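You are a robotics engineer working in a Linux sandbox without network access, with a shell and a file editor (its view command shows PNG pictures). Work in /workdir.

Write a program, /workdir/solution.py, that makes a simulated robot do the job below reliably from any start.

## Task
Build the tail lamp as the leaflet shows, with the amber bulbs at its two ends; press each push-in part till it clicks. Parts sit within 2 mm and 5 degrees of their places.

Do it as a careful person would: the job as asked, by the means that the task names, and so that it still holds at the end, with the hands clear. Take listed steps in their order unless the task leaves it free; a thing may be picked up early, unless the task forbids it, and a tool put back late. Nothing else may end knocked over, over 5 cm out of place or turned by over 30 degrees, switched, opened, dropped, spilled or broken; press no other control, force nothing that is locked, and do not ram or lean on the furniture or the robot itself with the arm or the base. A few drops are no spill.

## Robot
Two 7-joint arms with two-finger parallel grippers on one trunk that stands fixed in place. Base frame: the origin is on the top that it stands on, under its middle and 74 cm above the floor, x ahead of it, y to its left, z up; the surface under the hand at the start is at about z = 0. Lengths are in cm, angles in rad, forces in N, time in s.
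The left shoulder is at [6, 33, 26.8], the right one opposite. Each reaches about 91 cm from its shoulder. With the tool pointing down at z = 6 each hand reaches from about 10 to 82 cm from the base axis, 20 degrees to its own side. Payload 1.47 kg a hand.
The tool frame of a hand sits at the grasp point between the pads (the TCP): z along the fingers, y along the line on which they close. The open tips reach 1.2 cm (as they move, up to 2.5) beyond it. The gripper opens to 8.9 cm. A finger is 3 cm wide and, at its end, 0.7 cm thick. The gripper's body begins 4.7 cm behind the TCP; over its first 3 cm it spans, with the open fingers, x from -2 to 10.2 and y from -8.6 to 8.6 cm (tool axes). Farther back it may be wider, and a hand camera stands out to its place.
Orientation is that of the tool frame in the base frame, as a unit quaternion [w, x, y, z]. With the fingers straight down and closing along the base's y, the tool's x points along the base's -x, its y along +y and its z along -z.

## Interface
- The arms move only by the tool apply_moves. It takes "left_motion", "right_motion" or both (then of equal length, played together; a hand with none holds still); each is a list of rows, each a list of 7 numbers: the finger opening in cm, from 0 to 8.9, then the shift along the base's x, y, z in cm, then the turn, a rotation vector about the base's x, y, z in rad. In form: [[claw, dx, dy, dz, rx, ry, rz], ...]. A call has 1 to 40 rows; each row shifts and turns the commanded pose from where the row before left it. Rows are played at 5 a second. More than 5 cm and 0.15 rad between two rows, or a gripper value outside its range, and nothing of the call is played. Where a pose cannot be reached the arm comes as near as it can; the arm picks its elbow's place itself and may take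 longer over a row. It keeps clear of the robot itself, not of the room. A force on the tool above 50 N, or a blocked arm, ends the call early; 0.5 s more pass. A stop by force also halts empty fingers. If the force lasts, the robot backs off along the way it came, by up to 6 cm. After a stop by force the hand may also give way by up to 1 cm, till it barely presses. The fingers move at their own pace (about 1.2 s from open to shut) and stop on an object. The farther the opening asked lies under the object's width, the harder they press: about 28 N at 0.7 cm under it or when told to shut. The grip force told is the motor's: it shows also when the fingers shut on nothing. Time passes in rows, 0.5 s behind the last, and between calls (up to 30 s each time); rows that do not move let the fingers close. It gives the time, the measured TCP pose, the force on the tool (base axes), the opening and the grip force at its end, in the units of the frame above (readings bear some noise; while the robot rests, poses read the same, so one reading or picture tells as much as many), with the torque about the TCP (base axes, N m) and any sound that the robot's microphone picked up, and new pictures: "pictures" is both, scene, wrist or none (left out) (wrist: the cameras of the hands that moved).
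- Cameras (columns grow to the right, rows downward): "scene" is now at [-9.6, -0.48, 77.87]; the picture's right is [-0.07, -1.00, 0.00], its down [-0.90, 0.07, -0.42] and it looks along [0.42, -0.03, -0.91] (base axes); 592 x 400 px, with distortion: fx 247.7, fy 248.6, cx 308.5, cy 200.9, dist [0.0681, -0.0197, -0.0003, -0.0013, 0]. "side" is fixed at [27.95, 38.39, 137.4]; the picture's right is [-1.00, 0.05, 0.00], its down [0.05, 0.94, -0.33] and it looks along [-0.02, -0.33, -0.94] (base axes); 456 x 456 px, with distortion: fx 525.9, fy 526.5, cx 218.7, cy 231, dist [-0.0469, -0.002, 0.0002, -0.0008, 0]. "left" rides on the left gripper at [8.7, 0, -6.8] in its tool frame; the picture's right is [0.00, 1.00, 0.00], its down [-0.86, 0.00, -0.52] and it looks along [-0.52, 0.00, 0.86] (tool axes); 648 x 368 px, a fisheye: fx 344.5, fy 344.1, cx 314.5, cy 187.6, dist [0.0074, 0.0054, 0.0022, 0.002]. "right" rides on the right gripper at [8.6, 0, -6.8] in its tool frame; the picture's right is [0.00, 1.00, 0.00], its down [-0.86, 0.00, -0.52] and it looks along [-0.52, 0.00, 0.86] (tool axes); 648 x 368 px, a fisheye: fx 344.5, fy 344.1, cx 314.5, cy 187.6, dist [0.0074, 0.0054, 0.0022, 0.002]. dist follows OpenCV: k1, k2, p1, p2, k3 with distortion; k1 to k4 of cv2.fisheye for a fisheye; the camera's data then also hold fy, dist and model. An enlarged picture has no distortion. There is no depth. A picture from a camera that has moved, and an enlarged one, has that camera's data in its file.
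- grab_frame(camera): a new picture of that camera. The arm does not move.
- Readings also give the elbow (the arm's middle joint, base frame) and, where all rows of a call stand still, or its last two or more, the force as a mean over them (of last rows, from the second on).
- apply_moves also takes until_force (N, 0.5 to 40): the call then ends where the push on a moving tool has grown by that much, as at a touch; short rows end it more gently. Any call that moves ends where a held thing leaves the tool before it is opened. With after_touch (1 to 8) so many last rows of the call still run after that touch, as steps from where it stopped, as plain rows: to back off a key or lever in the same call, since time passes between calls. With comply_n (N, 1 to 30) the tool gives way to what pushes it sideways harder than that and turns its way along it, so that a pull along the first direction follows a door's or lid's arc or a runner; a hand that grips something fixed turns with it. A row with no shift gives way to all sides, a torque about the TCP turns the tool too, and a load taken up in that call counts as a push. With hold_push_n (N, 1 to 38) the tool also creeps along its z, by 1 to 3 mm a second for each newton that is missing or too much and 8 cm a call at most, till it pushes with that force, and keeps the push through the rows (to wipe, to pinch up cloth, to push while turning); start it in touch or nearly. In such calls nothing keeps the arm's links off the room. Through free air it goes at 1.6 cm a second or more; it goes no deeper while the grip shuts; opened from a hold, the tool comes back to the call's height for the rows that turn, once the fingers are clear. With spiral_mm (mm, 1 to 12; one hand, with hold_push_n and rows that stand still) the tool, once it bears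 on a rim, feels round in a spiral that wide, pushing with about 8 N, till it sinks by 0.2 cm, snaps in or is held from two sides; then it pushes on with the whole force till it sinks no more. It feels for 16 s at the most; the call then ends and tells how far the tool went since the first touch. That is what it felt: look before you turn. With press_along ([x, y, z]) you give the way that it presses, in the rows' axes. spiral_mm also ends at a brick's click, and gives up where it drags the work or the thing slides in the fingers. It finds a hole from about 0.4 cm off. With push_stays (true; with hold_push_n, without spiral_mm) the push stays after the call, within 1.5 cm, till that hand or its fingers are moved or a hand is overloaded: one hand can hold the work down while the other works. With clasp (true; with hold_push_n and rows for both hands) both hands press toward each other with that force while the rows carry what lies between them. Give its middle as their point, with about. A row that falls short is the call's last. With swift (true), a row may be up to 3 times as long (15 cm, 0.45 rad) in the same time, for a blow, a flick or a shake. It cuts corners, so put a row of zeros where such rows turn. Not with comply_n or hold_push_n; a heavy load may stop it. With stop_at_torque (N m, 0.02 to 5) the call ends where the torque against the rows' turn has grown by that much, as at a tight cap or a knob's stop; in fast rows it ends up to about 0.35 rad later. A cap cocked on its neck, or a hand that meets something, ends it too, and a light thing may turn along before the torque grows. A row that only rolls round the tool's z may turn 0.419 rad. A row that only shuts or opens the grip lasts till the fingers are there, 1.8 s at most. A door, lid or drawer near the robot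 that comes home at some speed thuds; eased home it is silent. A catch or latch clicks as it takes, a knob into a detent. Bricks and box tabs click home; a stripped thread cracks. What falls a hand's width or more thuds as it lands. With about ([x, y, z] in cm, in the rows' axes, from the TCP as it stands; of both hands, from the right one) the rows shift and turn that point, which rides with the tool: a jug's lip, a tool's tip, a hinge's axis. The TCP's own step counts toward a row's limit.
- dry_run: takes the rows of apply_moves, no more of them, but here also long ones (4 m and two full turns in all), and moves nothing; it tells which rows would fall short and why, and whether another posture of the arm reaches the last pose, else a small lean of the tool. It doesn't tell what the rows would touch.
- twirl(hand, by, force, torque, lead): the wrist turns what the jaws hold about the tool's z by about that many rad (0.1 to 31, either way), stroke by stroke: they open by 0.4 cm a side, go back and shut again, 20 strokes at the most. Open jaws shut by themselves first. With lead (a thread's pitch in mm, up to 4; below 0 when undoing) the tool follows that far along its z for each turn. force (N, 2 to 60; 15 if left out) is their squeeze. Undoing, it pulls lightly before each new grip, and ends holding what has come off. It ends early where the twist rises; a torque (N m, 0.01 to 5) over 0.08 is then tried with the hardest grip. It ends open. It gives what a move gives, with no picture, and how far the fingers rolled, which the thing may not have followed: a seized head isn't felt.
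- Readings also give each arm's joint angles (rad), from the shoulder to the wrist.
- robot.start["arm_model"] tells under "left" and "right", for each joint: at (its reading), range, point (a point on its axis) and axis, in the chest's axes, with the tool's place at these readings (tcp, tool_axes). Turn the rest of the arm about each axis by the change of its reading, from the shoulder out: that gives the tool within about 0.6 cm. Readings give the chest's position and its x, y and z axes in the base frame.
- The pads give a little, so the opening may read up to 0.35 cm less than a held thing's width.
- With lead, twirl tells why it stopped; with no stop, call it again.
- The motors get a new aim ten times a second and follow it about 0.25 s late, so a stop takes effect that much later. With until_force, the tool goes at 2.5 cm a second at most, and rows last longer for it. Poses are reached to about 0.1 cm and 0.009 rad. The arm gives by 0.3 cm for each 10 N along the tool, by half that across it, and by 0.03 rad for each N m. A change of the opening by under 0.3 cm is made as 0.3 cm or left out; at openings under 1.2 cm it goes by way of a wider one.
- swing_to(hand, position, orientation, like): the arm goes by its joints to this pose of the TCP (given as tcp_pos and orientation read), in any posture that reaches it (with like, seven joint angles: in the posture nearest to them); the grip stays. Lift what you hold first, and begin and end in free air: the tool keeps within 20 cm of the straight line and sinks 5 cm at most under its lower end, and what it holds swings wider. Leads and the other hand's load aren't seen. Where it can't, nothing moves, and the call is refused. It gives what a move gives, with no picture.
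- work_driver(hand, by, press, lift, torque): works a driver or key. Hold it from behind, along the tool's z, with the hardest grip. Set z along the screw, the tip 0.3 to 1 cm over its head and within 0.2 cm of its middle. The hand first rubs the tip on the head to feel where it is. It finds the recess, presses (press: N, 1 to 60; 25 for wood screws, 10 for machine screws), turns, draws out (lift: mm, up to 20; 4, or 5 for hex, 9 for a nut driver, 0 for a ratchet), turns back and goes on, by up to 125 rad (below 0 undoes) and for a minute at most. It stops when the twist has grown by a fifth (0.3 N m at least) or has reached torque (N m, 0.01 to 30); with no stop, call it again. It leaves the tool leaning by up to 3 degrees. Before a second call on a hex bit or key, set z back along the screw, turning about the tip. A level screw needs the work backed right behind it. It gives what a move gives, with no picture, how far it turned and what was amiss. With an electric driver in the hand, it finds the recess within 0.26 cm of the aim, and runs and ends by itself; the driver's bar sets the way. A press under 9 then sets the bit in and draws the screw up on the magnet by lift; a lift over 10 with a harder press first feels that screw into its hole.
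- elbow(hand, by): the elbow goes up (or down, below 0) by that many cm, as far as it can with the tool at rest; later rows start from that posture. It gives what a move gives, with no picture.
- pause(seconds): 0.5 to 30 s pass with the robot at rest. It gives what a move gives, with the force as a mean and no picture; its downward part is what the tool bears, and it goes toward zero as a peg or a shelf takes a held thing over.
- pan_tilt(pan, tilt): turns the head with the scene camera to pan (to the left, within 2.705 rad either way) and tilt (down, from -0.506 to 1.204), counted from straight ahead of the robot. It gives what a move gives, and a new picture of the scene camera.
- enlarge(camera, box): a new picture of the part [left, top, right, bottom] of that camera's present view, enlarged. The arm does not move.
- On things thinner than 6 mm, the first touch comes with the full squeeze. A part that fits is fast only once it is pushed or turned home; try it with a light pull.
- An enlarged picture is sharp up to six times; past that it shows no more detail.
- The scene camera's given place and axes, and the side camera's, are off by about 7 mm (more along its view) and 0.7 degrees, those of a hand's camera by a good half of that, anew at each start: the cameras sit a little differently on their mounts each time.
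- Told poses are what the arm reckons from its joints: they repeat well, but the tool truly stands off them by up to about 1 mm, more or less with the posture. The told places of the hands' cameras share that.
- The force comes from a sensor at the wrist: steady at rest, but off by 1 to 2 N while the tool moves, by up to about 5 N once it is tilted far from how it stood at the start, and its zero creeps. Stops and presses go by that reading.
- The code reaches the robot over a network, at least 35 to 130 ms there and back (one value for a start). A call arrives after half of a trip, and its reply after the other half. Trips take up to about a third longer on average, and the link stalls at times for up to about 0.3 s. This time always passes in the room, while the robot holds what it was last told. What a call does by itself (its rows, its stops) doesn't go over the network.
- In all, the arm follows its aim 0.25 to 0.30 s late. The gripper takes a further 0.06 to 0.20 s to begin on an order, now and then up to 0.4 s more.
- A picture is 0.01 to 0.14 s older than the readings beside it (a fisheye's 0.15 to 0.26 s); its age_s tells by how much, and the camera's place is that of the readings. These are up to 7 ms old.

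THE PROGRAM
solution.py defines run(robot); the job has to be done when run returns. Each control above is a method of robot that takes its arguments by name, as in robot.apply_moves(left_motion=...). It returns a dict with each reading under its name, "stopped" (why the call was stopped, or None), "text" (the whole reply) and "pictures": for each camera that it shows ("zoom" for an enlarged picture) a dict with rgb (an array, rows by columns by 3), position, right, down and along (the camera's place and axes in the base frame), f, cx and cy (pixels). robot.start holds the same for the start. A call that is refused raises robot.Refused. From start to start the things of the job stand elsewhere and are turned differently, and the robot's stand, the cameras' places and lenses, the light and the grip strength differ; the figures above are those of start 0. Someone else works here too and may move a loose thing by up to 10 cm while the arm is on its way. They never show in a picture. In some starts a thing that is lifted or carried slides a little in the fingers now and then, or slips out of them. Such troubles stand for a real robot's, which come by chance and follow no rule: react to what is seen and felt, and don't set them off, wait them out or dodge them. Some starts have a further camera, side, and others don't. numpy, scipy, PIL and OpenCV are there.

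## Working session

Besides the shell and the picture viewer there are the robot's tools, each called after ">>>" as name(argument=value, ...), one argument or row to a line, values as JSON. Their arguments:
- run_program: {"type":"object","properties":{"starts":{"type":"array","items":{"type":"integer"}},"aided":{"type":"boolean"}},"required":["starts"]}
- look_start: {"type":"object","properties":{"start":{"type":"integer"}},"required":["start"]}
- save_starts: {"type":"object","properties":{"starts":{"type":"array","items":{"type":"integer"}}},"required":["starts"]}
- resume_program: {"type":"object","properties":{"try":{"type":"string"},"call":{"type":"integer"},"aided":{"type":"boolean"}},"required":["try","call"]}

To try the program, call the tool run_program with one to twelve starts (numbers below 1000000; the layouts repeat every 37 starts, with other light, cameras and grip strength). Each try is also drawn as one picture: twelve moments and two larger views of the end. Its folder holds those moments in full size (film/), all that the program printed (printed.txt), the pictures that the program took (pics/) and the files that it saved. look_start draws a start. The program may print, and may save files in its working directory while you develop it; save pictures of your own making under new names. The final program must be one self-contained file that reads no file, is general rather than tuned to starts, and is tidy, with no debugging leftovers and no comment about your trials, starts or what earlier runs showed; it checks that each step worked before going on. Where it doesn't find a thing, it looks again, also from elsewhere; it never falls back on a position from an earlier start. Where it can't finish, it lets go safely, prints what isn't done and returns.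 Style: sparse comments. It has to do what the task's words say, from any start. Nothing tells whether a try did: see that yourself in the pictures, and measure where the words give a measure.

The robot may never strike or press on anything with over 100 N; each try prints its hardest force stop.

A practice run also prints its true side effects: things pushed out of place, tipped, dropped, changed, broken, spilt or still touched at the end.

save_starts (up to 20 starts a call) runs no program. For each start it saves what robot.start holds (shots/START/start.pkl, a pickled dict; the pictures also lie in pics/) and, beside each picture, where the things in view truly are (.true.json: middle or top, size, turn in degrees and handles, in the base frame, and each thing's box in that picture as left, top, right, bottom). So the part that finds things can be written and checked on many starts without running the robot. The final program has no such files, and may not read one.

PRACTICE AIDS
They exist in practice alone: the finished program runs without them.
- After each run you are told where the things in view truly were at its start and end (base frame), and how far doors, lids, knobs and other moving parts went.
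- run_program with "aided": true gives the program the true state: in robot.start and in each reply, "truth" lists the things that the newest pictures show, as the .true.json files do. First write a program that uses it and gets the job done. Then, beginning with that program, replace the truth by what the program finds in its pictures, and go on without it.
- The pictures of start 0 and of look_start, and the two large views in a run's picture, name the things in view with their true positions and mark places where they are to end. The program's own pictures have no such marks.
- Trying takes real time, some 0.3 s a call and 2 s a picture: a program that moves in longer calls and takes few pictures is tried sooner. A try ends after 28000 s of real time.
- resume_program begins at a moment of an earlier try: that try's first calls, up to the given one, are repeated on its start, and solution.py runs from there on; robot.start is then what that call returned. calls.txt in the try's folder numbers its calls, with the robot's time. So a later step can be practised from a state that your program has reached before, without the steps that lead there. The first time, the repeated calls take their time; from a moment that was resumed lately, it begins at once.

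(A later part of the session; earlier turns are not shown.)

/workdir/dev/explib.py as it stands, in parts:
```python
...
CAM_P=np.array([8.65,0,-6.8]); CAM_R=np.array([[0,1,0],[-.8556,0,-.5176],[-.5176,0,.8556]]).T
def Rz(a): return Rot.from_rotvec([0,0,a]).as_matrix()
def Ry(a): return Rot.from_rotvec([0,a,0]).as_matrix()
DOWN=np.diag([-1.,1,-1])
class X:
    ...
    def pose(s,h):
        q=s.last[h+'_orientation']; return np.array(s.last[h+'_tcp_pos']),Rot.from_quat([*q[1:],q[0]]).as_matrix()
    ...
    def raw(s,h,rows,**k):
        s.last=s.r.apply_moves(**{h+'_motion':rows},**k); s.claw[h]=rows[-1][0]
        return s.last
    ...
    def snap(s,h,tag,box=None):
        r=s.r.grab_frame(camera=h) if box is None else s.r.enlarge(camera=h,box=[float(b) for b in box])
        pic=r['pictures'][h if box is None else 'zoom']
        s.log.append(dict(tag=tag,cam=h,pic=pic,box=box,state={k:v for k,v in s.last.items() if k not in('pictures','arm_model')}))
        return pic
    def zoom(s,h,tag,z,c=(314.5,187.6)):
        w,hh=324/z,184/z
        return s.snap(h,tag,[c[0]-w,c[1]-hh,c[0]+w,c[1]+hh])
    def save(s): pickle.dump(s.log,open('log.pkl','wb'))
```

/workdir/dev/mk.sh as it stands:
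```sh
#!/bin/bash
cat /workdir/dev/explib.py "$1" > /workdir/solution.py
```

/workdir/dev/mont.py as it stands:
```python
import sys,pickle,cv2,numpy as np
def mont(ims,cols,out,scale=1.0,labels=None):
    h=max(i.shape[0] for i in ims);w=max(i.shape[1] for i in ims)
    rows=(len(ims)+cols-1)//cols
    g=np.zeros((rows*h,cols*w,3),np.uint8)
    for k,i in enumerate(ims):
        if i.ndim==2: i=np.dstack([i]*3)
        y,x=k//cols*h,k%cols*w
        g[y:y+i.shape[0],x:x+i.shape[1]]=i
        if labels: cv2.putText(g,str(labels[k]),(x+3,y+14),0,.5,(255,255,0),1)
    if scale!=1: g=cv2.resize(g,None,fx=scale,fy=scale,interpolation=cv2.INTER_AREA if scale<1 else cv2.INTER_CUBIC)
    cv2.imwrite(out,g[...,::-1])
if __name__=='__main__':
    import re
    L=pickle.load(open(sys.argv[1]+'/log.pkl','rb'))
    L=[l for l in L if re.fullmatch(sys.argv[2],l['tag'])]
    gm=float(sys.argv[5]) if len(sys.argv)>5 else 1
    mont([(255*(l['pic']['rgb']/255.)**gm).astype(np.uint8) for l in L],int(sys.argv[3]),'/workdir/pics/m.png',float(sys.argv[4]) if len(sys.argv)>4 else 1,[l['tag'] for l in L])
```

View /workdir/pics/m.png

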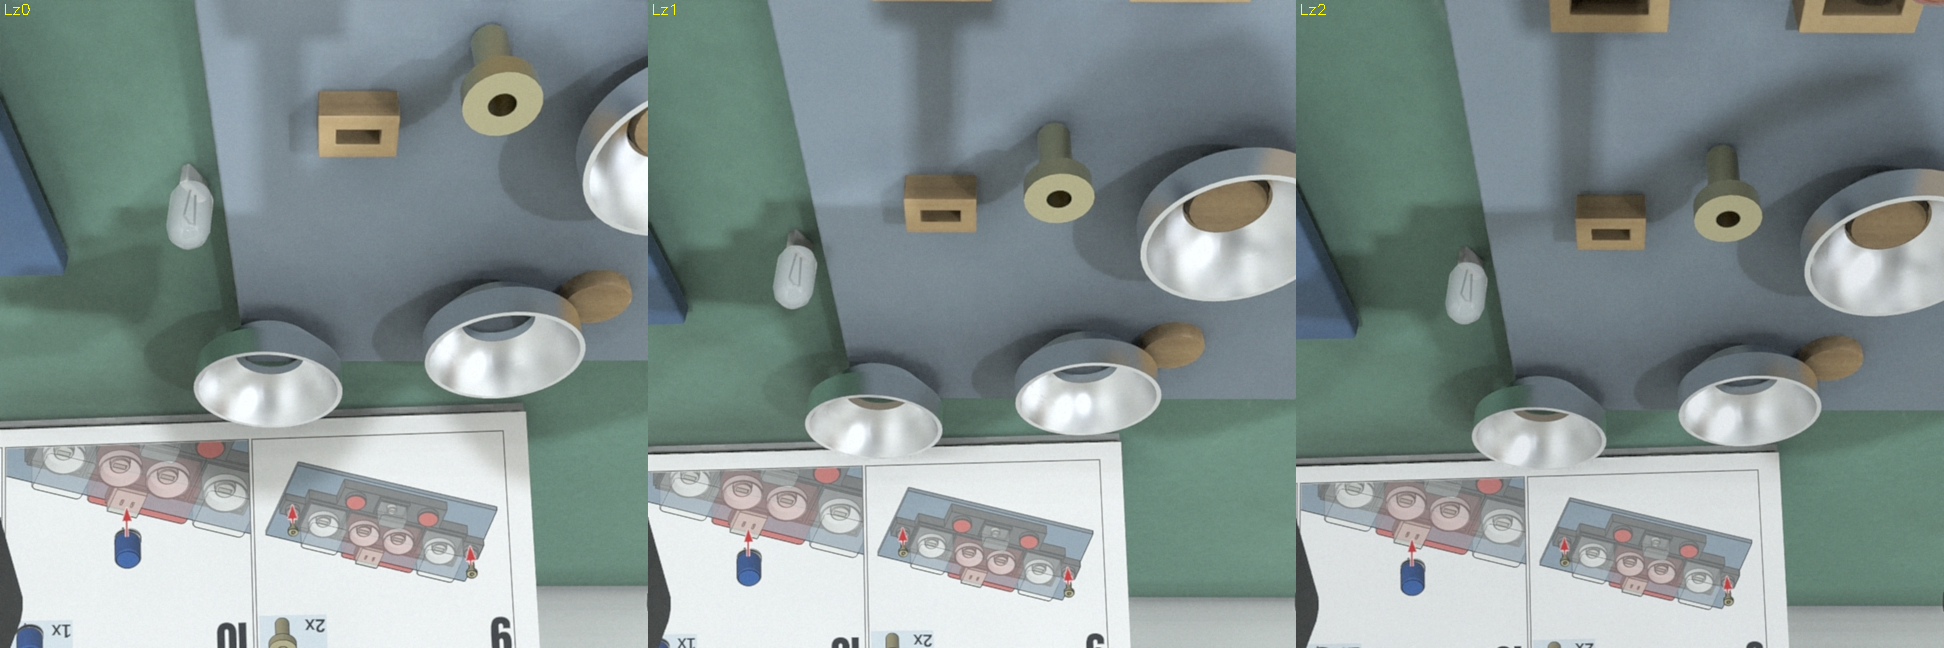

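View /workdir/pics/m2.png

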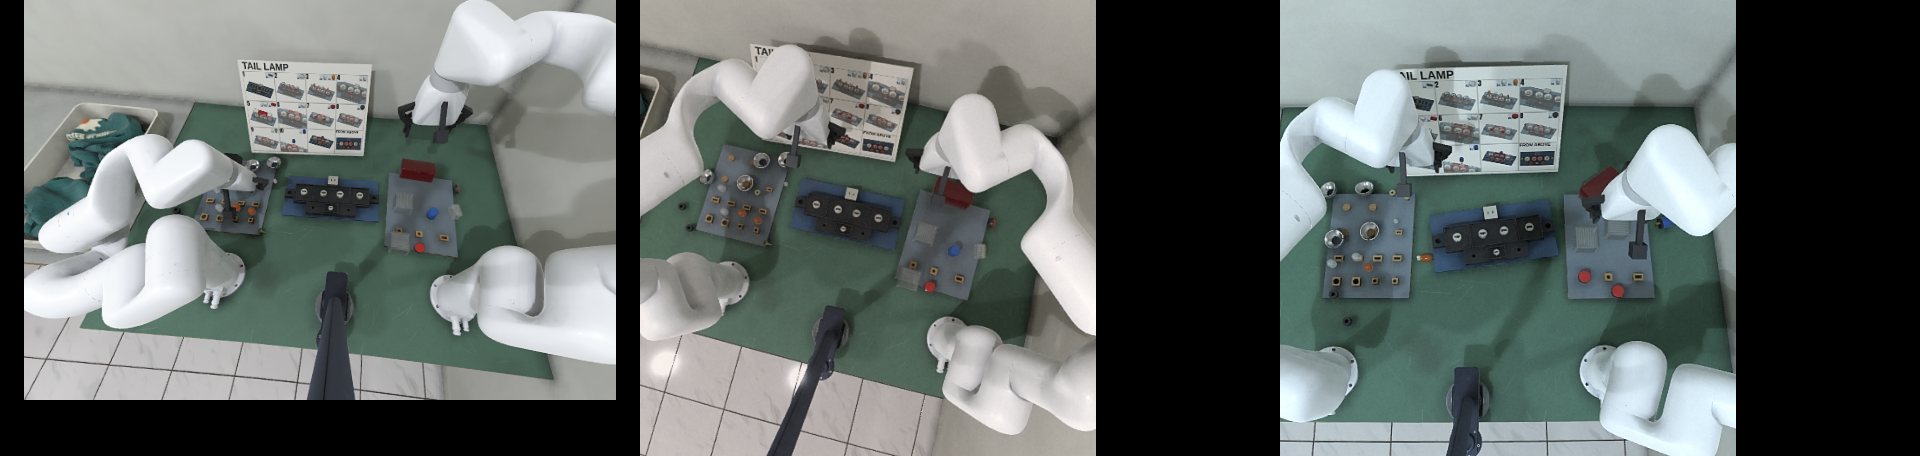

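```bash
cd /workdir; cat > dev/kin0.py <<'EOF'
import numpy as np,pickle
from scipy.spatial.transform import Rotation as Rot
def load(s): return pickle.load(open(f'/workdir/shots/{s}/start.pkl','rb'))
def zero(m):
    P=np.array(m['point'],float);A=np.array(m['axis'],float);A/=np.linalg.norm(A,axis=1)[:,None]
    t=np.array(m['tcp']);R=np.array(m['tool_axes']).T
    for i in range(6,-1,-1):
        Q=Rot.from_rotvec(-A[i]*m['at'][i]).as_matrix()
        for j in range(i+1,7): P[j]=Q@(P[j]-P[i])+P[i];A[j]=Q@A[j]
        t=Q@(t-P[i])+P[i];R=Q@R
    return P,A,t,R
if __name__=='__main__':
    np.set_printoptions(precision=3,suppress=True,linewidth=150)
    for s in (0,9):
        for h in('left','right'):
            P,A,t,R=zero(load(s)['arm_model'][h]);print(s,h);print(np.hstack([P,A]));print(t,R.ravel())
    L=pickle.load(open('/workdir/runs/004_start9/log.pkl','rb'))
    for l in L[:2]: print({k:v for k,v in l['pic'].items() if k!='rgb'},l['box'])
EOF
python3 dev/kin0.py
cat > dev/walls.py <<'EOF'
import numpy as np,cv2,pickle,sys
sys.path.insert(0,'/workdir/dev')
from mont import mont
ims=[]
for s in range(20):
    d=pickle.load(open(f'/workdir/shots/{s}/start.pkl','rb'));p=d['pictures']['scene']
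    xs=np.arange(85,-25,-.4);ys=np.arange(80,-85,-.4)
    X,Y=np.meshgrid(xs,ys,indexing='ij');P=np.stack([X,Y,0*X],-1)-p['position']
    c=np.stack([P@p['right'],P@p['down'],P@p['along']],-1).reshape(-1,3)
    K=np.array([[p['f'],0,p['cx']],[0,p['fy'],p['cy']],[0,0,1]])
    uv=cv2.projectPoints(c,np.zeros(3),np.zeros(3),K,p['dist'])[0].reshape(*X.shape,2).astype(np.float32)
    im=cv2.remap(p['rgb'],uv[...,0],uv[...,1],1)
    for y in(-50,-60,-70): cv2.line(im,(int((80-y)/.4),0),(int((80-y)/.4),400),(255,0,0),1)
    for x in(50,60,70): cv2.line(im,(0,int((85-x)/.4)),(500,int((85-x)/.4)),(0,0,255),1)
    ims.append(im)
mont(ims,5,'/workdir/pics/m.png',0.95,list(range(20)))
EOF
python3 dev/walls.py
```

```text
0 left
[[ 6.    33.     0.     0.     0.    -1.   ]
 [ 6.    33.     0.     0.     1.     0.   ]
 [ 5.998 32.998 29.306  0.     0.    -1.   ]
 [11.247 33.001 29.302  0.     1.     0.   ]
 [ 3.499 33.    63.552 -0.    -0.    -1.   ]
 [ 3.499 33.    63.552  0.     1.    -0.   ]
 [-4.106 33.    73.251 -0.    -0.    -1.   ]]
[-4.101 32.993 88.231] [-1.  0.  0. -0. -1.  0.  0.  0.  1.]
0 right
[[  6.    -33.      0.      0.      0.      1.   ]
 [  6.    -33.      0.      0.      1.      0.   ]
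 [  5.997 -33.003  29.309  -0.     -0.      1.   ]
 [ 11.253 -33.003  29.307   0.      1.     -0.   ]
 [  3.502 -33.005  63.556  -0.      0.      1.   ]
 [  3.502 -33.005  63.556   0.      1.     -0.   ]
 [ -4.1   -32.995  73.255  -0.      0.      1.   ]]
[ -4.11  -32.987  88.235] [-1. -0. -0.  0. -1.  0. -0.  0.  1.]
9 left
[[ 6.    33.     0.     0.     0.    -1.   ]
 [ 6.    33.     0.     0.     1.     0.   ]
 [ 6.007 33.    29.306 -0.    -0.    -1.   ]
 [11.249 33.004 29.307 -0.     1.     0.   ]
 [ 3.501 33.004 63.559  0.    -0.    -1.   ]
 [ 3.501 33.004 63.559 -0.     1.     0.   ]
 [-4.095 33.003 73.265 -0.    -0.    -1.   ]]
[-4.094 33.012 88.235] [-1. -0.  0.  0. -1.  0.  0.  0.  1.]
9 right
[[  6.    -33.      0.      0.      0.      1.   ]
 [  6.    -33.      0.      0.      1.      0.   ]
 [  6.001 -32.996  29.299  -0.      0.      1.   ]
 [ 11.256 -33.     29.301  -0.      1.     -0.   ]
 [  3.502 -32.997  63.545  -0.      0.      1.   ]
 [  3.502 -32.997  63.545  -0.      1.     -0.   ]
 [ -4.101 -32.998  73.243  -0.      0.      1.   ]]
[ -4.099 -32.996  88.223] [-1.  0. -0. -0. -1.  0. -0.  0.  1.]
{'position': array([34.43, 14.04, 23.8 ]), 'right': array([-0.004,  1.   , -0.   ]), 'down': array([1.   , 0.004, 0.005]), 'along': array([ 0.005, -0.   , -1.   ]), 'f': 344.5, 'cx': 314.5, 'cy': 187.6, 'fy': 344.1, 'dist': array([0.007, 0.005, 0.002, 0.002]), 'model': 'fisheye', 'age_s': 0.194} None
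{'position': array([34.43, 14.04, 23.8 ]), 'right': array([-0.004,  1.   , -0.   ]), 'down': array([1.   , 0.004, 0.005]), 'along': array([ 0.005, -0.   , -1.   ]), 'f': 697.3, 'cx': 323.8, 'cy': 323.8, 'age_s': 0.194} [167.22727272727275, 103.96363636363637, 461.77272727272725, 271.23636363636365]
```

View /workdir/pics/m.png

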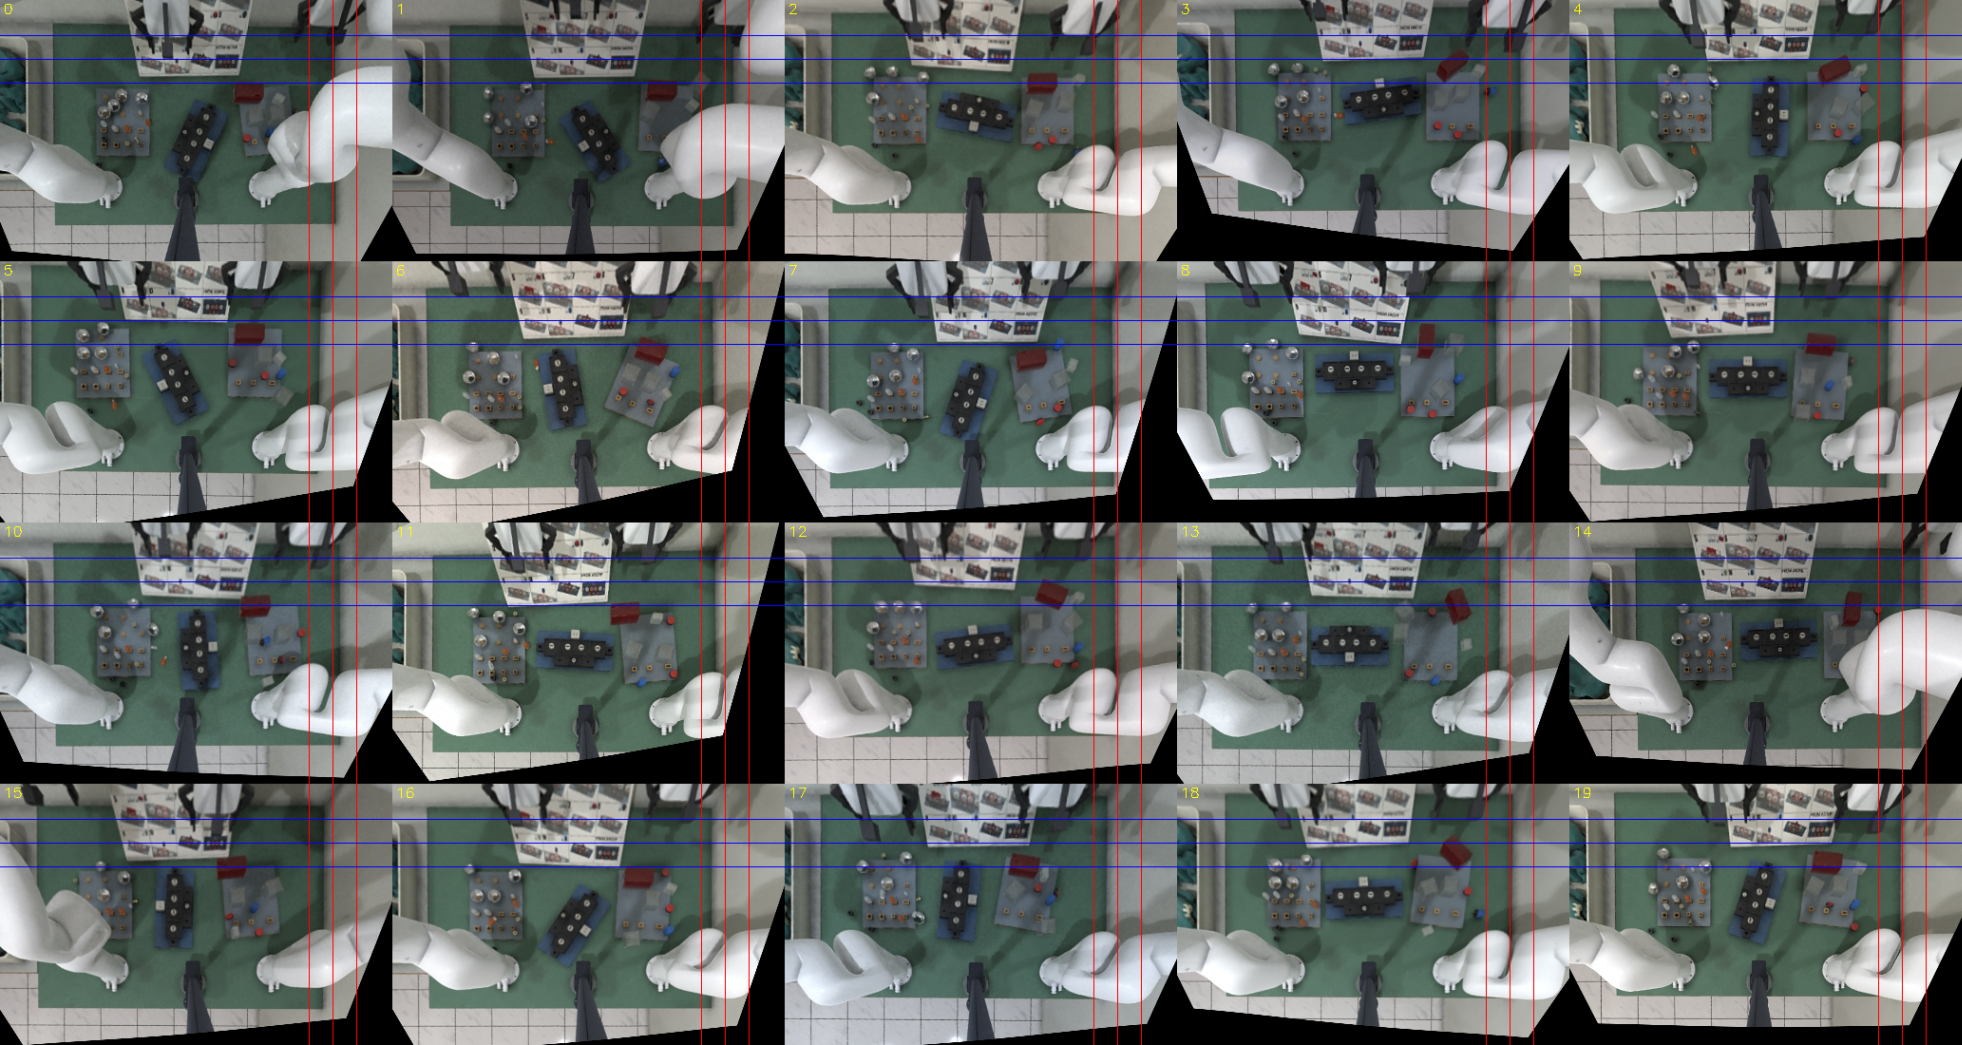

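```bash
cd /workdir; cat >> dev/explib.py <<'EOF'

UP=np.array([5.25,0,29.3]);FO=np.array([-7.75,0,34.25]);WR=np.array([-7.6,0,9.7]);TL=np.array([0,0,14.98])
FLIP=np.diag([-1.,-1,1]);SH={'left':np.array([6,33,26.8]),'right':np.array([6,-33,26.8])}
SG={'left':np.array([-1,1,-1,1,-1,1,-1.]),'right':np.ones(7)}
LO=np.array([-3.054,-2.024,-3.054,-.052,-3.054,-1.658,-3.054]);HI=np.array([3.054,2.059,3.054,3.159,3.054,3.106,3.054])
def rz(a):
    a=np.asarray(a,float);c,s=np.cos(a),np.sin(a);o=0*a
    return np.stack([c,-s,o,s,c,o,o,o,o+1],-1).reshape(a.shape+(3,3))
def ry(a):
    a=np.asarray(a,float);c,s=np.cos(a),np.sin(a);o=0*a
    return np.stack([c,o,s,o,o+1,o,-s,o,c],-1).reshape(a.shape+(3,3))
def fk(h,q):
    q=np.asarray(q)*SG[h];R1=rz(q[...,0]);R2=R1@ry(q[...,1]);R3=R2@rz(q[...,2]);R4=R3@ry(q[...,3]);R5=R4@rz(q[...,4]);R6=R5@ry(q[...,5]);R7=R6@rz(q[...,6])
    S=SH[h]+0*R1[...,0];E=S+R3@UP;W=E+R4@FO;F=W+R6@WR
    return [(S,R1),(S,R2),(E,R3),(E,R4),(W,R5),(W,R6),(F+R7@TL,R7@FLIP)]
def wrap(a): return (a+np.pi)%(2*np.pi)-np.pi
def ik(h,p,R,n=240):
    q7=np.linspace(-3.03,3.03,n);R7=R@FLIP;R6=R7@rz(-q7);d=p-R7@TL-R6@WR-SH[h]
    c=((d*d).sum(1)-UP@UP-FO@FO)/(2*np.linalg.norm(UP)*np.linalg.norm(FO))
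    q4=np.arccos(np.clip(c,-1,1))+np.arctan2(UP[0],UP[2])-np.arctan2(FO[0],FO[2])
    d4=ry(-q4)@UP+FO;d6=np.einsum('nji,nj->ni',R6,d);s=-d6[:,1]/d4[:,0]
    ok=(abs(c)<1)&(abs(s)<1);out=[]
    a=np.arcsin(np.clip(s,-1,1))
    for q5 in(a,wrap(np.pi-a)):
        q6=wrap(np.arctan2(d4[:,0]*np.cos(q5),d4[:,2])-np.arctan2(d6[:,0],d6[:,2]))
        R3=R6@ry(-q6)@rz(-q5)@ry(-q4)
        for g in(1,-1):
            q2=g*np.arccos(np.clip(R3[:,2,2],-1,1));q1=np.arctan2(g*R3[:,1,2],g*R3[:,0,2]);q3=np.arctan2(g*R3[:,2,1],-g*R3[:,2,0])
            out.append(np.stack([q1,q2,q3,q4,q5,q6,q7],1)[ok])
    q=np.concatenate(out)*SG[h]
    return q[((q>LO+.04)&(q<HI-.04)).all(1)]
def best(h,p,R,q0,ylim=-38):
    q=ik(h,np.array(p,float),R)
    if not len(q): return None
    f=fk(h,q);E=f[2][0]
    c=np.linalg.norm((q-q0)*[1,1,1,1,1,1,.3],axis=1)+3*np.maximum(0,.3-np.minimum(q-LO,HI-q)).sum(1)+np.maximum(0,ylim-E[:,1])+np.maximum(0,40-E[:,2])*.2+np.maximum(0,14-abs(E[:,1]))*.3
    return q[c.argmin()]
def quat(R): q=Rot.from_matrix(R).as_quat(); return [q[3],*q[:3]]
def swing(s,h,p,R,q=None):
    q0=np.array(s.last[h+'_joint angles']);t0=s.last['clock']
    if q is None: q=best(h,p,R,q0)
    if q is None: print('no ik',h,p); return False
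    try: s.last=s.r.swing_to(hand=h,position=[float(v) for v in p],orientation=[float(v) for v in quat(R)],like=q.tolist())
    except s.r.Refused as e: print('refused',h,np.round(p,1),np.round(q,2),e); return False
    p1,R1=s.pose(h)
    print('swing',h,np.round(p,1),'err',np.round(p1-p,2),np.round(Rot.from_matrix(R1@R.T).as_rotvec(),3),s.last['stopped'],np.round(q,2),'dq',np.round(s.last[h+'_joint angles']-q,2),'max',np.round(abs(q-q0).max(),2),'t',round(s.last['clock']-t0,2))
    return True
def slook(s,h,target,dist,yaw,pitch):
    R=Rz(yaw)@Ry(np.arcsin(.5176)-pitch)@DOWN
    c=np.array(target)-dist*(R@CAM_R[:,2])
    ok=s.swing(h,c-R@CAM_P,R)
    s.last=s.r.pause(seconds=.5)
    return ok
def lookat(s,h,c,target):
    a=np.array(target,float)-c;d=np.linalg.norm(a)
    return s.slook(h,target,d,np.arctan2(a[1],a[0]),np.arccos(-a[2]/d))
X.swing=swing;X.slook=slook;X.lookat=lookat
EOF
cat > dev/t.py <<'EOF'
exec(open('/workdir/dev/explib.py').read())
np.set_printoptions(precision=2,suppress=True,linewidth=150)
d=pickle.load(open('/workdir/shots/9/start.pkl','rb'))
for h in('left','right'):
    q=np.array(d[h+'_joint angles']);p,R=fk(h,q)[-1];print(p,d[h+'_tcp_pos'])
    Q=ik(h,p,R);print(len(Q),abs(fk(h,Q)[-1][0]-p).max(),abs(fk(h,Q)[-1][1]-R).max(),best(h,p,R,q),q)
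for p in([20,33,3],[16,33,3],[13,33,3],[30,30,3],[35,0,6],[14,0,6]):
    for lean in(0,.3,.6):
        s=''
        for yaw in np.arange(0,360,30):
            az=np.arctan2(p[1]-33,p[0]-6)
            R=Rz(az)@Ry(lean)@Rz(np.radians(yaw)-az)@DOWN
            s+='%4d'%len(ik('left',np.array(p,float),R))
        print(p,lean,s)
EOF
python3 dev/t.py
cat > dev/e2.py <<'EOF'
def run(robot):
    x=X(robot)
    def both(tag):
        x.snap('scene',tag+'sc'); 
    try:
        x.swing('right',[35,-25,28],DOWN)
        for i,(t,yaw,pit) in enumerate((([31,-29,2],0,.3),([31,-29,2],-1.57,.9),([31,-29,2],np.pi,.9),([19,-24,2],np.pi,.9),([19,-24,2],-2.2,.8),([41,-38,1],-1.2,.8),([47,-25,2],0,.7))):
            x.slook('right',t,25,yaw,pit); x.zoom('right','R%d'%i,3); both('R%d'%i)
        x.swing('right',[35,-25,28],DOWN)
        for i,(t,yaw,pit) in enumerate((([20,25,1],np.pi,.8),([20,25,1],1.57,.9),([19,42,1],np.pi,.8),([27,45,1],1.57,.9),([28,36,2],np.pi,1.),([28,36,2],1.57,.9))):
            x.slook('left',t,25,yaw,pit); x.zoom('left','L%d'%i,3); both('L%d'%i)
        x.swing('left',[35,8,20],DOWN)
        x.lookat('right',np.array([35,-20,23.]),[35,8,22]); x.zoom('right','F0',3)
        x.raw('left',[[2,0,0,0,0,0,0]]); x.zoom('right','F1',3); x.snap('left','own2')
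        x.swing('left',[35,8,20],Rz(np.pi/2)@DOWN); x.zoom('right','F2',3)
        x.raw('left',[[5.8,0,0,0,0,0,0]]); x.zoom('right','F3',3);x.snap('left','own5.8')
        x.raw('left',[[8.9,0,0,0,0,0,0]]); x.zoom('right','F4',3);x.snap('right','F5')
    finally: x.save()
EOF
dev/mk.sh dev/e2.py
```

```text
[43.99 14.34 29.38] [43.97, 14.3, 29.37]
250 6.750155989720952e-14 1.1690952025911194e-15 [ 0.98 -0.21 -0.48  2.05 -0.1   1.28 -2.6 ] [ 0.93 -0.21 -0.43  2.05 -0.09  1.28 -2.61]
[ 43.38 -16.25  28.24] [43.35, -16.22, 28.25]
256 4.263256414560601e-14 1.16605943650816e-15 [ 1.1  -0.28 -0.6   2.12 -0.17  1.26 -2.57] [ 1.45 -0.39 -0.88  2.12 -0.31  1.29 -2.45]
[20, 33, 3] 0  248 246 246 228 228 228 248 228 228 228 246 246
[20, 33, 3] 0.3  336 321 334 328 321 321 336 321 321 328 334 321
[20, 33, 3] 0.6  366 361 362 384 363 363 384 363 363 384 362 361
[16, 33, 3] 0  160 156 156 160 136 136 160 136 136 160 156 156
[16, 33, 3] 0.3  236 238 238 218 218 218 236 218 218 218 238 238
[16, 33, 3] 0.6  376 373 374 388 374 375 394 375 374 388 374 373
[13, 33, 3] 0    0   0   0   0   0   0   0   0   0   0   0   0
[13, 33, 3] 0.3  252 248 248 230 228 228 248 228 228 230 248 248
[13, 33, 3] 0.6  384 379 379 386 381 376 398 376 381 386 379 379
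[30, 30, 3] 0  341 331 350 341 329 334 347 331 334 355 339 332
[30, 30, 3] 0.3  333 331 351 352 330 333 345 330 333 353 330 331
[30, 30, 3] 0.6  314 311 325 333 312 312 325 313 323 333 311 312
[35, 0, 6] 0  253 271 271 254 254 251 253 270 271 249 253 251
[35, 0, 6] 0.3  216 229 232 218 211 211 230 233 232 208 214 211
[35, 0, 6] 0.6  104 115 117 117 116 117 117 117 117 107  97  97
[14, 0, 6] 0  311 302 289 293 288 289 306 308 289 292 293 297
[14, 0, 6] 0.3  282 280 259 262 262 259 280 280 269 267 260 261
[14, 0, 6] 0.6  263 263 252 243 243 256 263 262 250 243 243 242
```

>>> run_program(
  starts=[9],
)

```text
start 9: the program ran to its end; ended at 66 s after 69 calls; force stops 0; side effects: none; picture: runs/005_start9/film.png
truly, at the start (base frame, cm): tail lamp housing middle [34.5, 4.0, 1.9], turned -89.0 degrees; reflector cup middle [45.8, 26.1, 1.8], turned 52.0 degrees; reflector cup middle [43.8, 33.4, 1.8], turned 3.0 degrees; reflector cup middle [34.9, 48.3, 1.4], turned 163.0 degrees; reflector cup middle [35.8, 36.2, 1.8], turned -90.0 degrees; steel collar middle [19.9, 24.7, 1.0], turned 7.0 degrees; steel collar middle [33.8, 31.5, 2.0], turned 19.0 degrees; amber bulb middle [26.6, 34.1, 2.8], turned -174.0 degrees; clear bulb middle [32.5, 42.4, 2.8], turned 147.0 degrees; clear bulb middle [25.8, 39.4, 2.8], turned -171.0 degrees; amber bulb middle [25.6, 28.9, 2.8], turned -50.0 degrees; small plate bulb middle [38.7, 24.4, 1.2], turned 29.0 degrees; red lens middle [47.4, -24.9, 3.0], turned 85.0 degrees; indicator lens middle [33.6, -19.6, 3.2], turned -93.0 degrees; indicator lens middle [19.6, -17.9, 3.2], turned -3.0 degrees; small plate lens middle [32.4, -36.3, 2.5], turned 10.0 degrees
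truly, at the end (base frame, cm): tail lamp housing middle [34.5, 4.0, 1.9], turned -89.0 degrees; reflector cup middle [45.8, 26.1, 1.8], turned 52.0 degrees; reflector cup middle [43.8, 33.4, 1.8], turned 3.0 degrees; reflector cup middle [34.9, 48.3, 1.4], turned 163.0 degrees; reflector cup middle [35.8, 36.2, 1.8], turned -90.0 degrees; steel collar middle [19.9, 24.7, 1.0], turned 7.0 degrees; steel collar middle [33.8, 31.5, 2.0], turned 19.0 degrees; amber bulb middle [26.6, 34.1, 2.8], turned -174.0 degrees; clear bulb middle [32.5, 42.4, 2.8], turned 147.0 degrees; clear bulb middle [25.8, 39.4, 2.8], turned -171.0 degrees; amber bulb middle [25.6, 28.9, 2.8], turned -50.0 degrees; small plate bulb middle [38.7, 24.4, 1.2], turned 29.0 degrees; red lens middle [47.4, -24.9, 3.0], turned 85.0 degrees; indicator lens middle [33.6, -19.6, 3.2], turned -93.0 degrees; indicator lens middle [19.6, -17.9, 3.2], turned -3.0 degrees; small plate lens middle [32.4, -36.3, 2.5], turned 10.0 degrees
0.002 -0.    -0.   ] None [ 0.52 -0.41 -0.22  2.66  0.03  1.21  0.32] dq [-0.02  0.    0.02  0.    0.01 -0.   -0.01] max 0.38 t 2.2
swing right [ 23.6 -17.7  15. ] err [ 0.03  0.02 -0.02] [-0.006 -0.002  0.002] None [ 0.58 -0.53  0.18  2.73  0.04  1.19 -0.24] dq [-0.    0.    0.01 -0.   -0.    0.    0.  ] max 0.55 t 1.7
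swing right [ 38.2 -30.7  14. ] err [0.01 0.01 0.05] [ 0.004 -0.002  0.003] None [ 0.23 -0.41 -0.02  2.73 -0.36  0.81 -1.48] dq [ 0.01 -0.   -0.01  0.   -0.   -0.   -0.  ] max 1.25 t 3.2
swing right [ 40.5 -25.   15.7] err [-0.08  0.03 -0.06] [-0.002 -0.    -0.   ] None [ 0.46 -0.41 -0.22  2.69 -0.2   0.71 -2.75] dq [ 0.01 -0.   -0.01  0.   -0.01 -0.    0.01] max 1.27 t 2.4
swing right [ 35 -25  28] err [0.03 0.   0.  ] [ 0.004 -0.006  0.002] None [ 0.36 -0.62 -0.07  2.44 -0.04  1.32 -2.83] dq [-0.   -0.01  0.    0.    0.   -0.01 -0.  ] max 0.61 t 1.8
swing left [27.8 25.  14. ] err [-0.05  0.01 -0.07] [ 0.002 -0.001  0.004] None [ 0.71 -0.56 -0.42  2.75 -0.14  1.16  0.44] dq [-0.04  0.01  0.04  0.    0.02 -0.01 -0.02] max 3.05 t 4.2
swing left [20.  15.9 13.2] err [ 0.01 -0.   -0.04] [-0.002 -0.001 -0.002] None [ 1.05 -0.48  0.    2.76 -0.19  1.18 -0.42] dq [-0.02 -0.    0.02  0.    0.01 -0.   -0.01] max 0.84 t 2.0
swing left [26.8 42.  14. ] err [0.01 0.05 0.01] [-0.004  0.003 -0.001] None [ 0.27 -0.64 -0.58  2.76 -0.4   1.24  0.01] dq [-0.01  0.01  0.01 -0.    0.01 -0.   -0.01] max 0.76 t 2.1
swing left [27.  35.9 13.2] err [-0.03 -0.   -0.03] [ 0.001 -0.001 -0.002] None [ 0.53 -0.88 -0.34  2.99 -0.65  1.21 -0.95] dq [-0.02  0.    0.02  0.    0.01 -0.01 -0.01] max 0.95 t 2.1
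swing left [38.3 36.  13.2] err [ 0.02 -0.02 -0.01] [0.004 0.002 0.001] None [ 0.4   0.02 -0.48  2.29 -0.02  1.29 -0.06] dq [-0.04  0.    0.04 -0.   -0.    0.    0.01] max 0.9 t 2.1
swing left [28.  26.9 14.2] err [-0.09  0.05 -0.03] [ 0.002 -0.003 -0.001] None [ 0.59 -0.62 -0.04  2.84 -0.36  1.14 -0.82] dq [-0.01 -0.    0.01  0.    0.   -0.   -0.  ] max 0.77 t 1.9
swing left [35  8 20] err [-0.01 -0.04  0.04] [0. 0. 0.] None [ 0.75 -0.26 -0.03  2.39 -0.01  1.01 -2.42] dq [ 0. -0. -0. -0.  0.  0. -0.] max 1.6 t 2.8
swing right [35.  -9.6 26.5] err [0.03 0.03 0.02] [0.001 0.004 0.002] None [ 0.32 -0.54 -0.1   2.69  1.11  1.07  1.18] dq [-0.02  0.01  0.02 -0.01  0.01  0.01 -0.  ] max 4.01 t 5.3
swing left [35  8 20] err [ 0.    0.04 -0.02] [0.001 0.001 0.   ] None [ 0.75 -0.26 -0.04  2.39 -0.01  1.01 -0.85] dq [ 0.01  0.   -0.01 -0.   -0.    0.    0.  ] max 1.57 t 2.8
```

```bash
cd /workdir; python3 dev/mont.py runs/005_start9 'R[1-6]' 3 1 0.8; cp pics/m.png pics/m2.png;  python3 dev/mont.py runs/005_start9 'L[0-5]' 3 1 0.8
```

```text
(no output)
```

View /workdir/pics/m2.png

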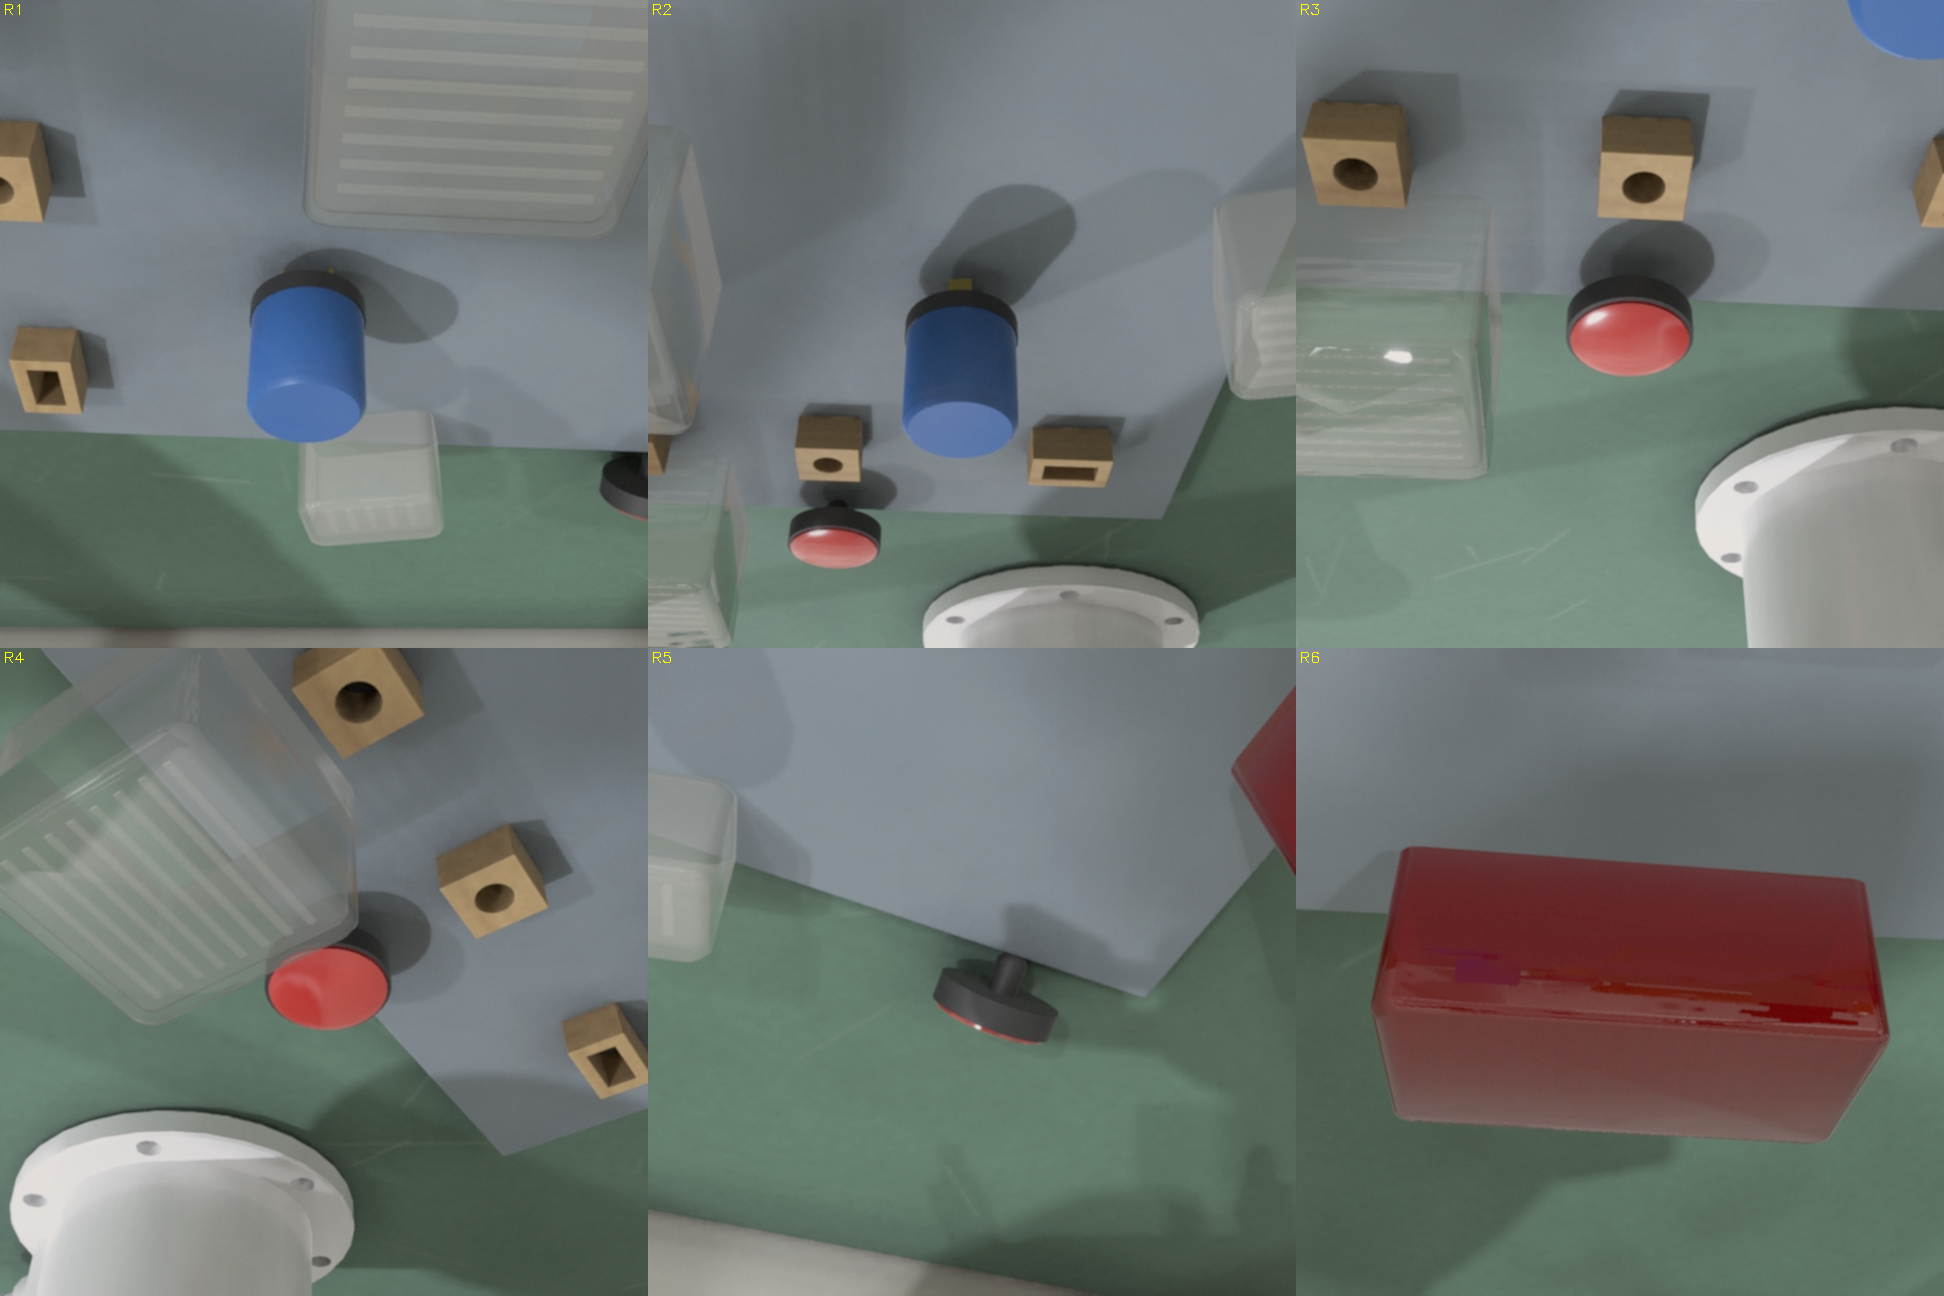

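View /workdir/pics/m.png

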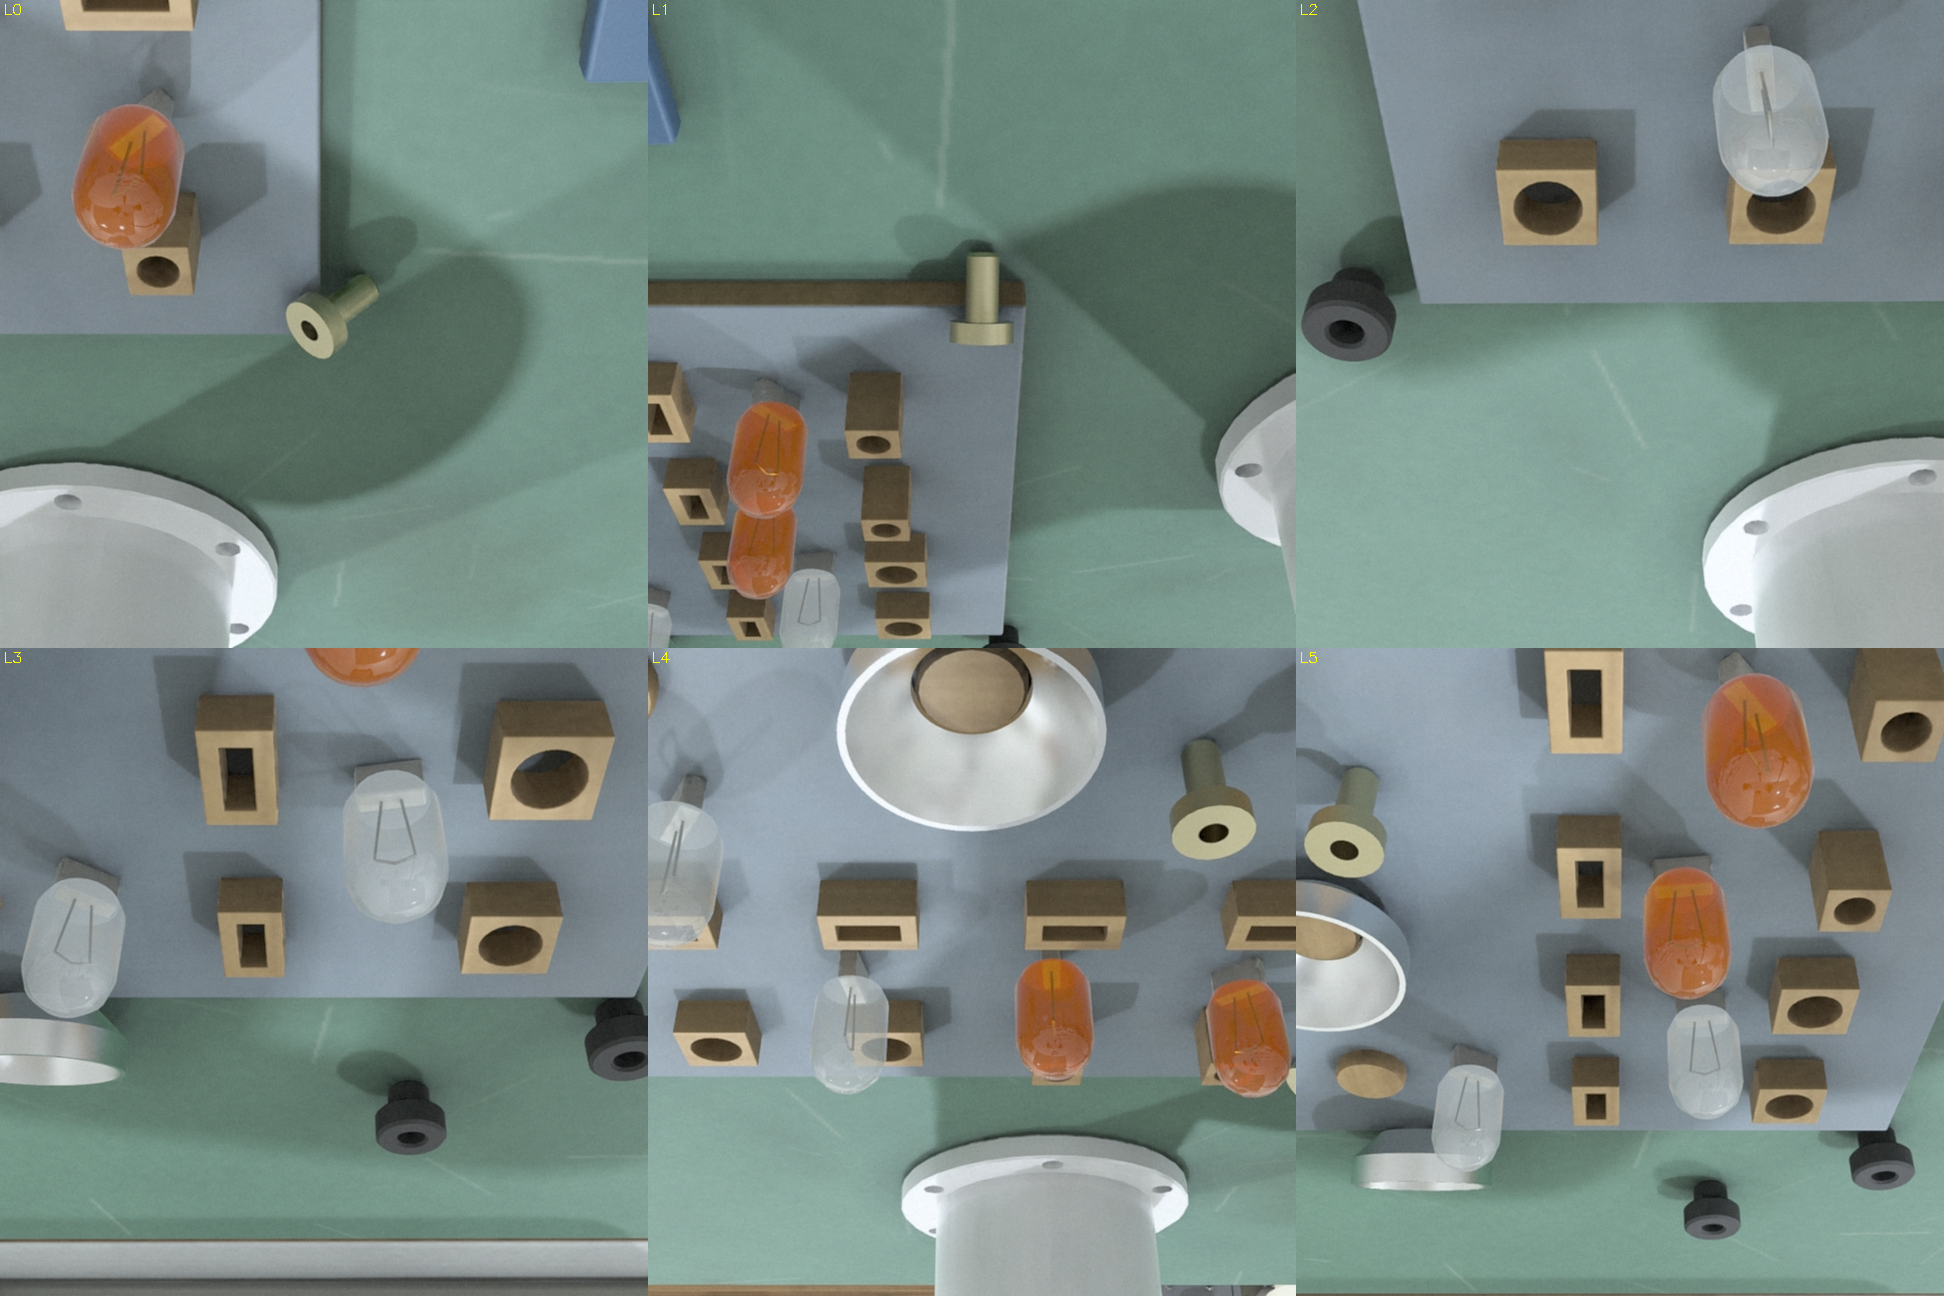

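```bash
cd /workdir; python3 dev/mont.py runs/005_start9 'F[0135]|own.*' 3 0.85 0.6
```

```text
(no output)
```

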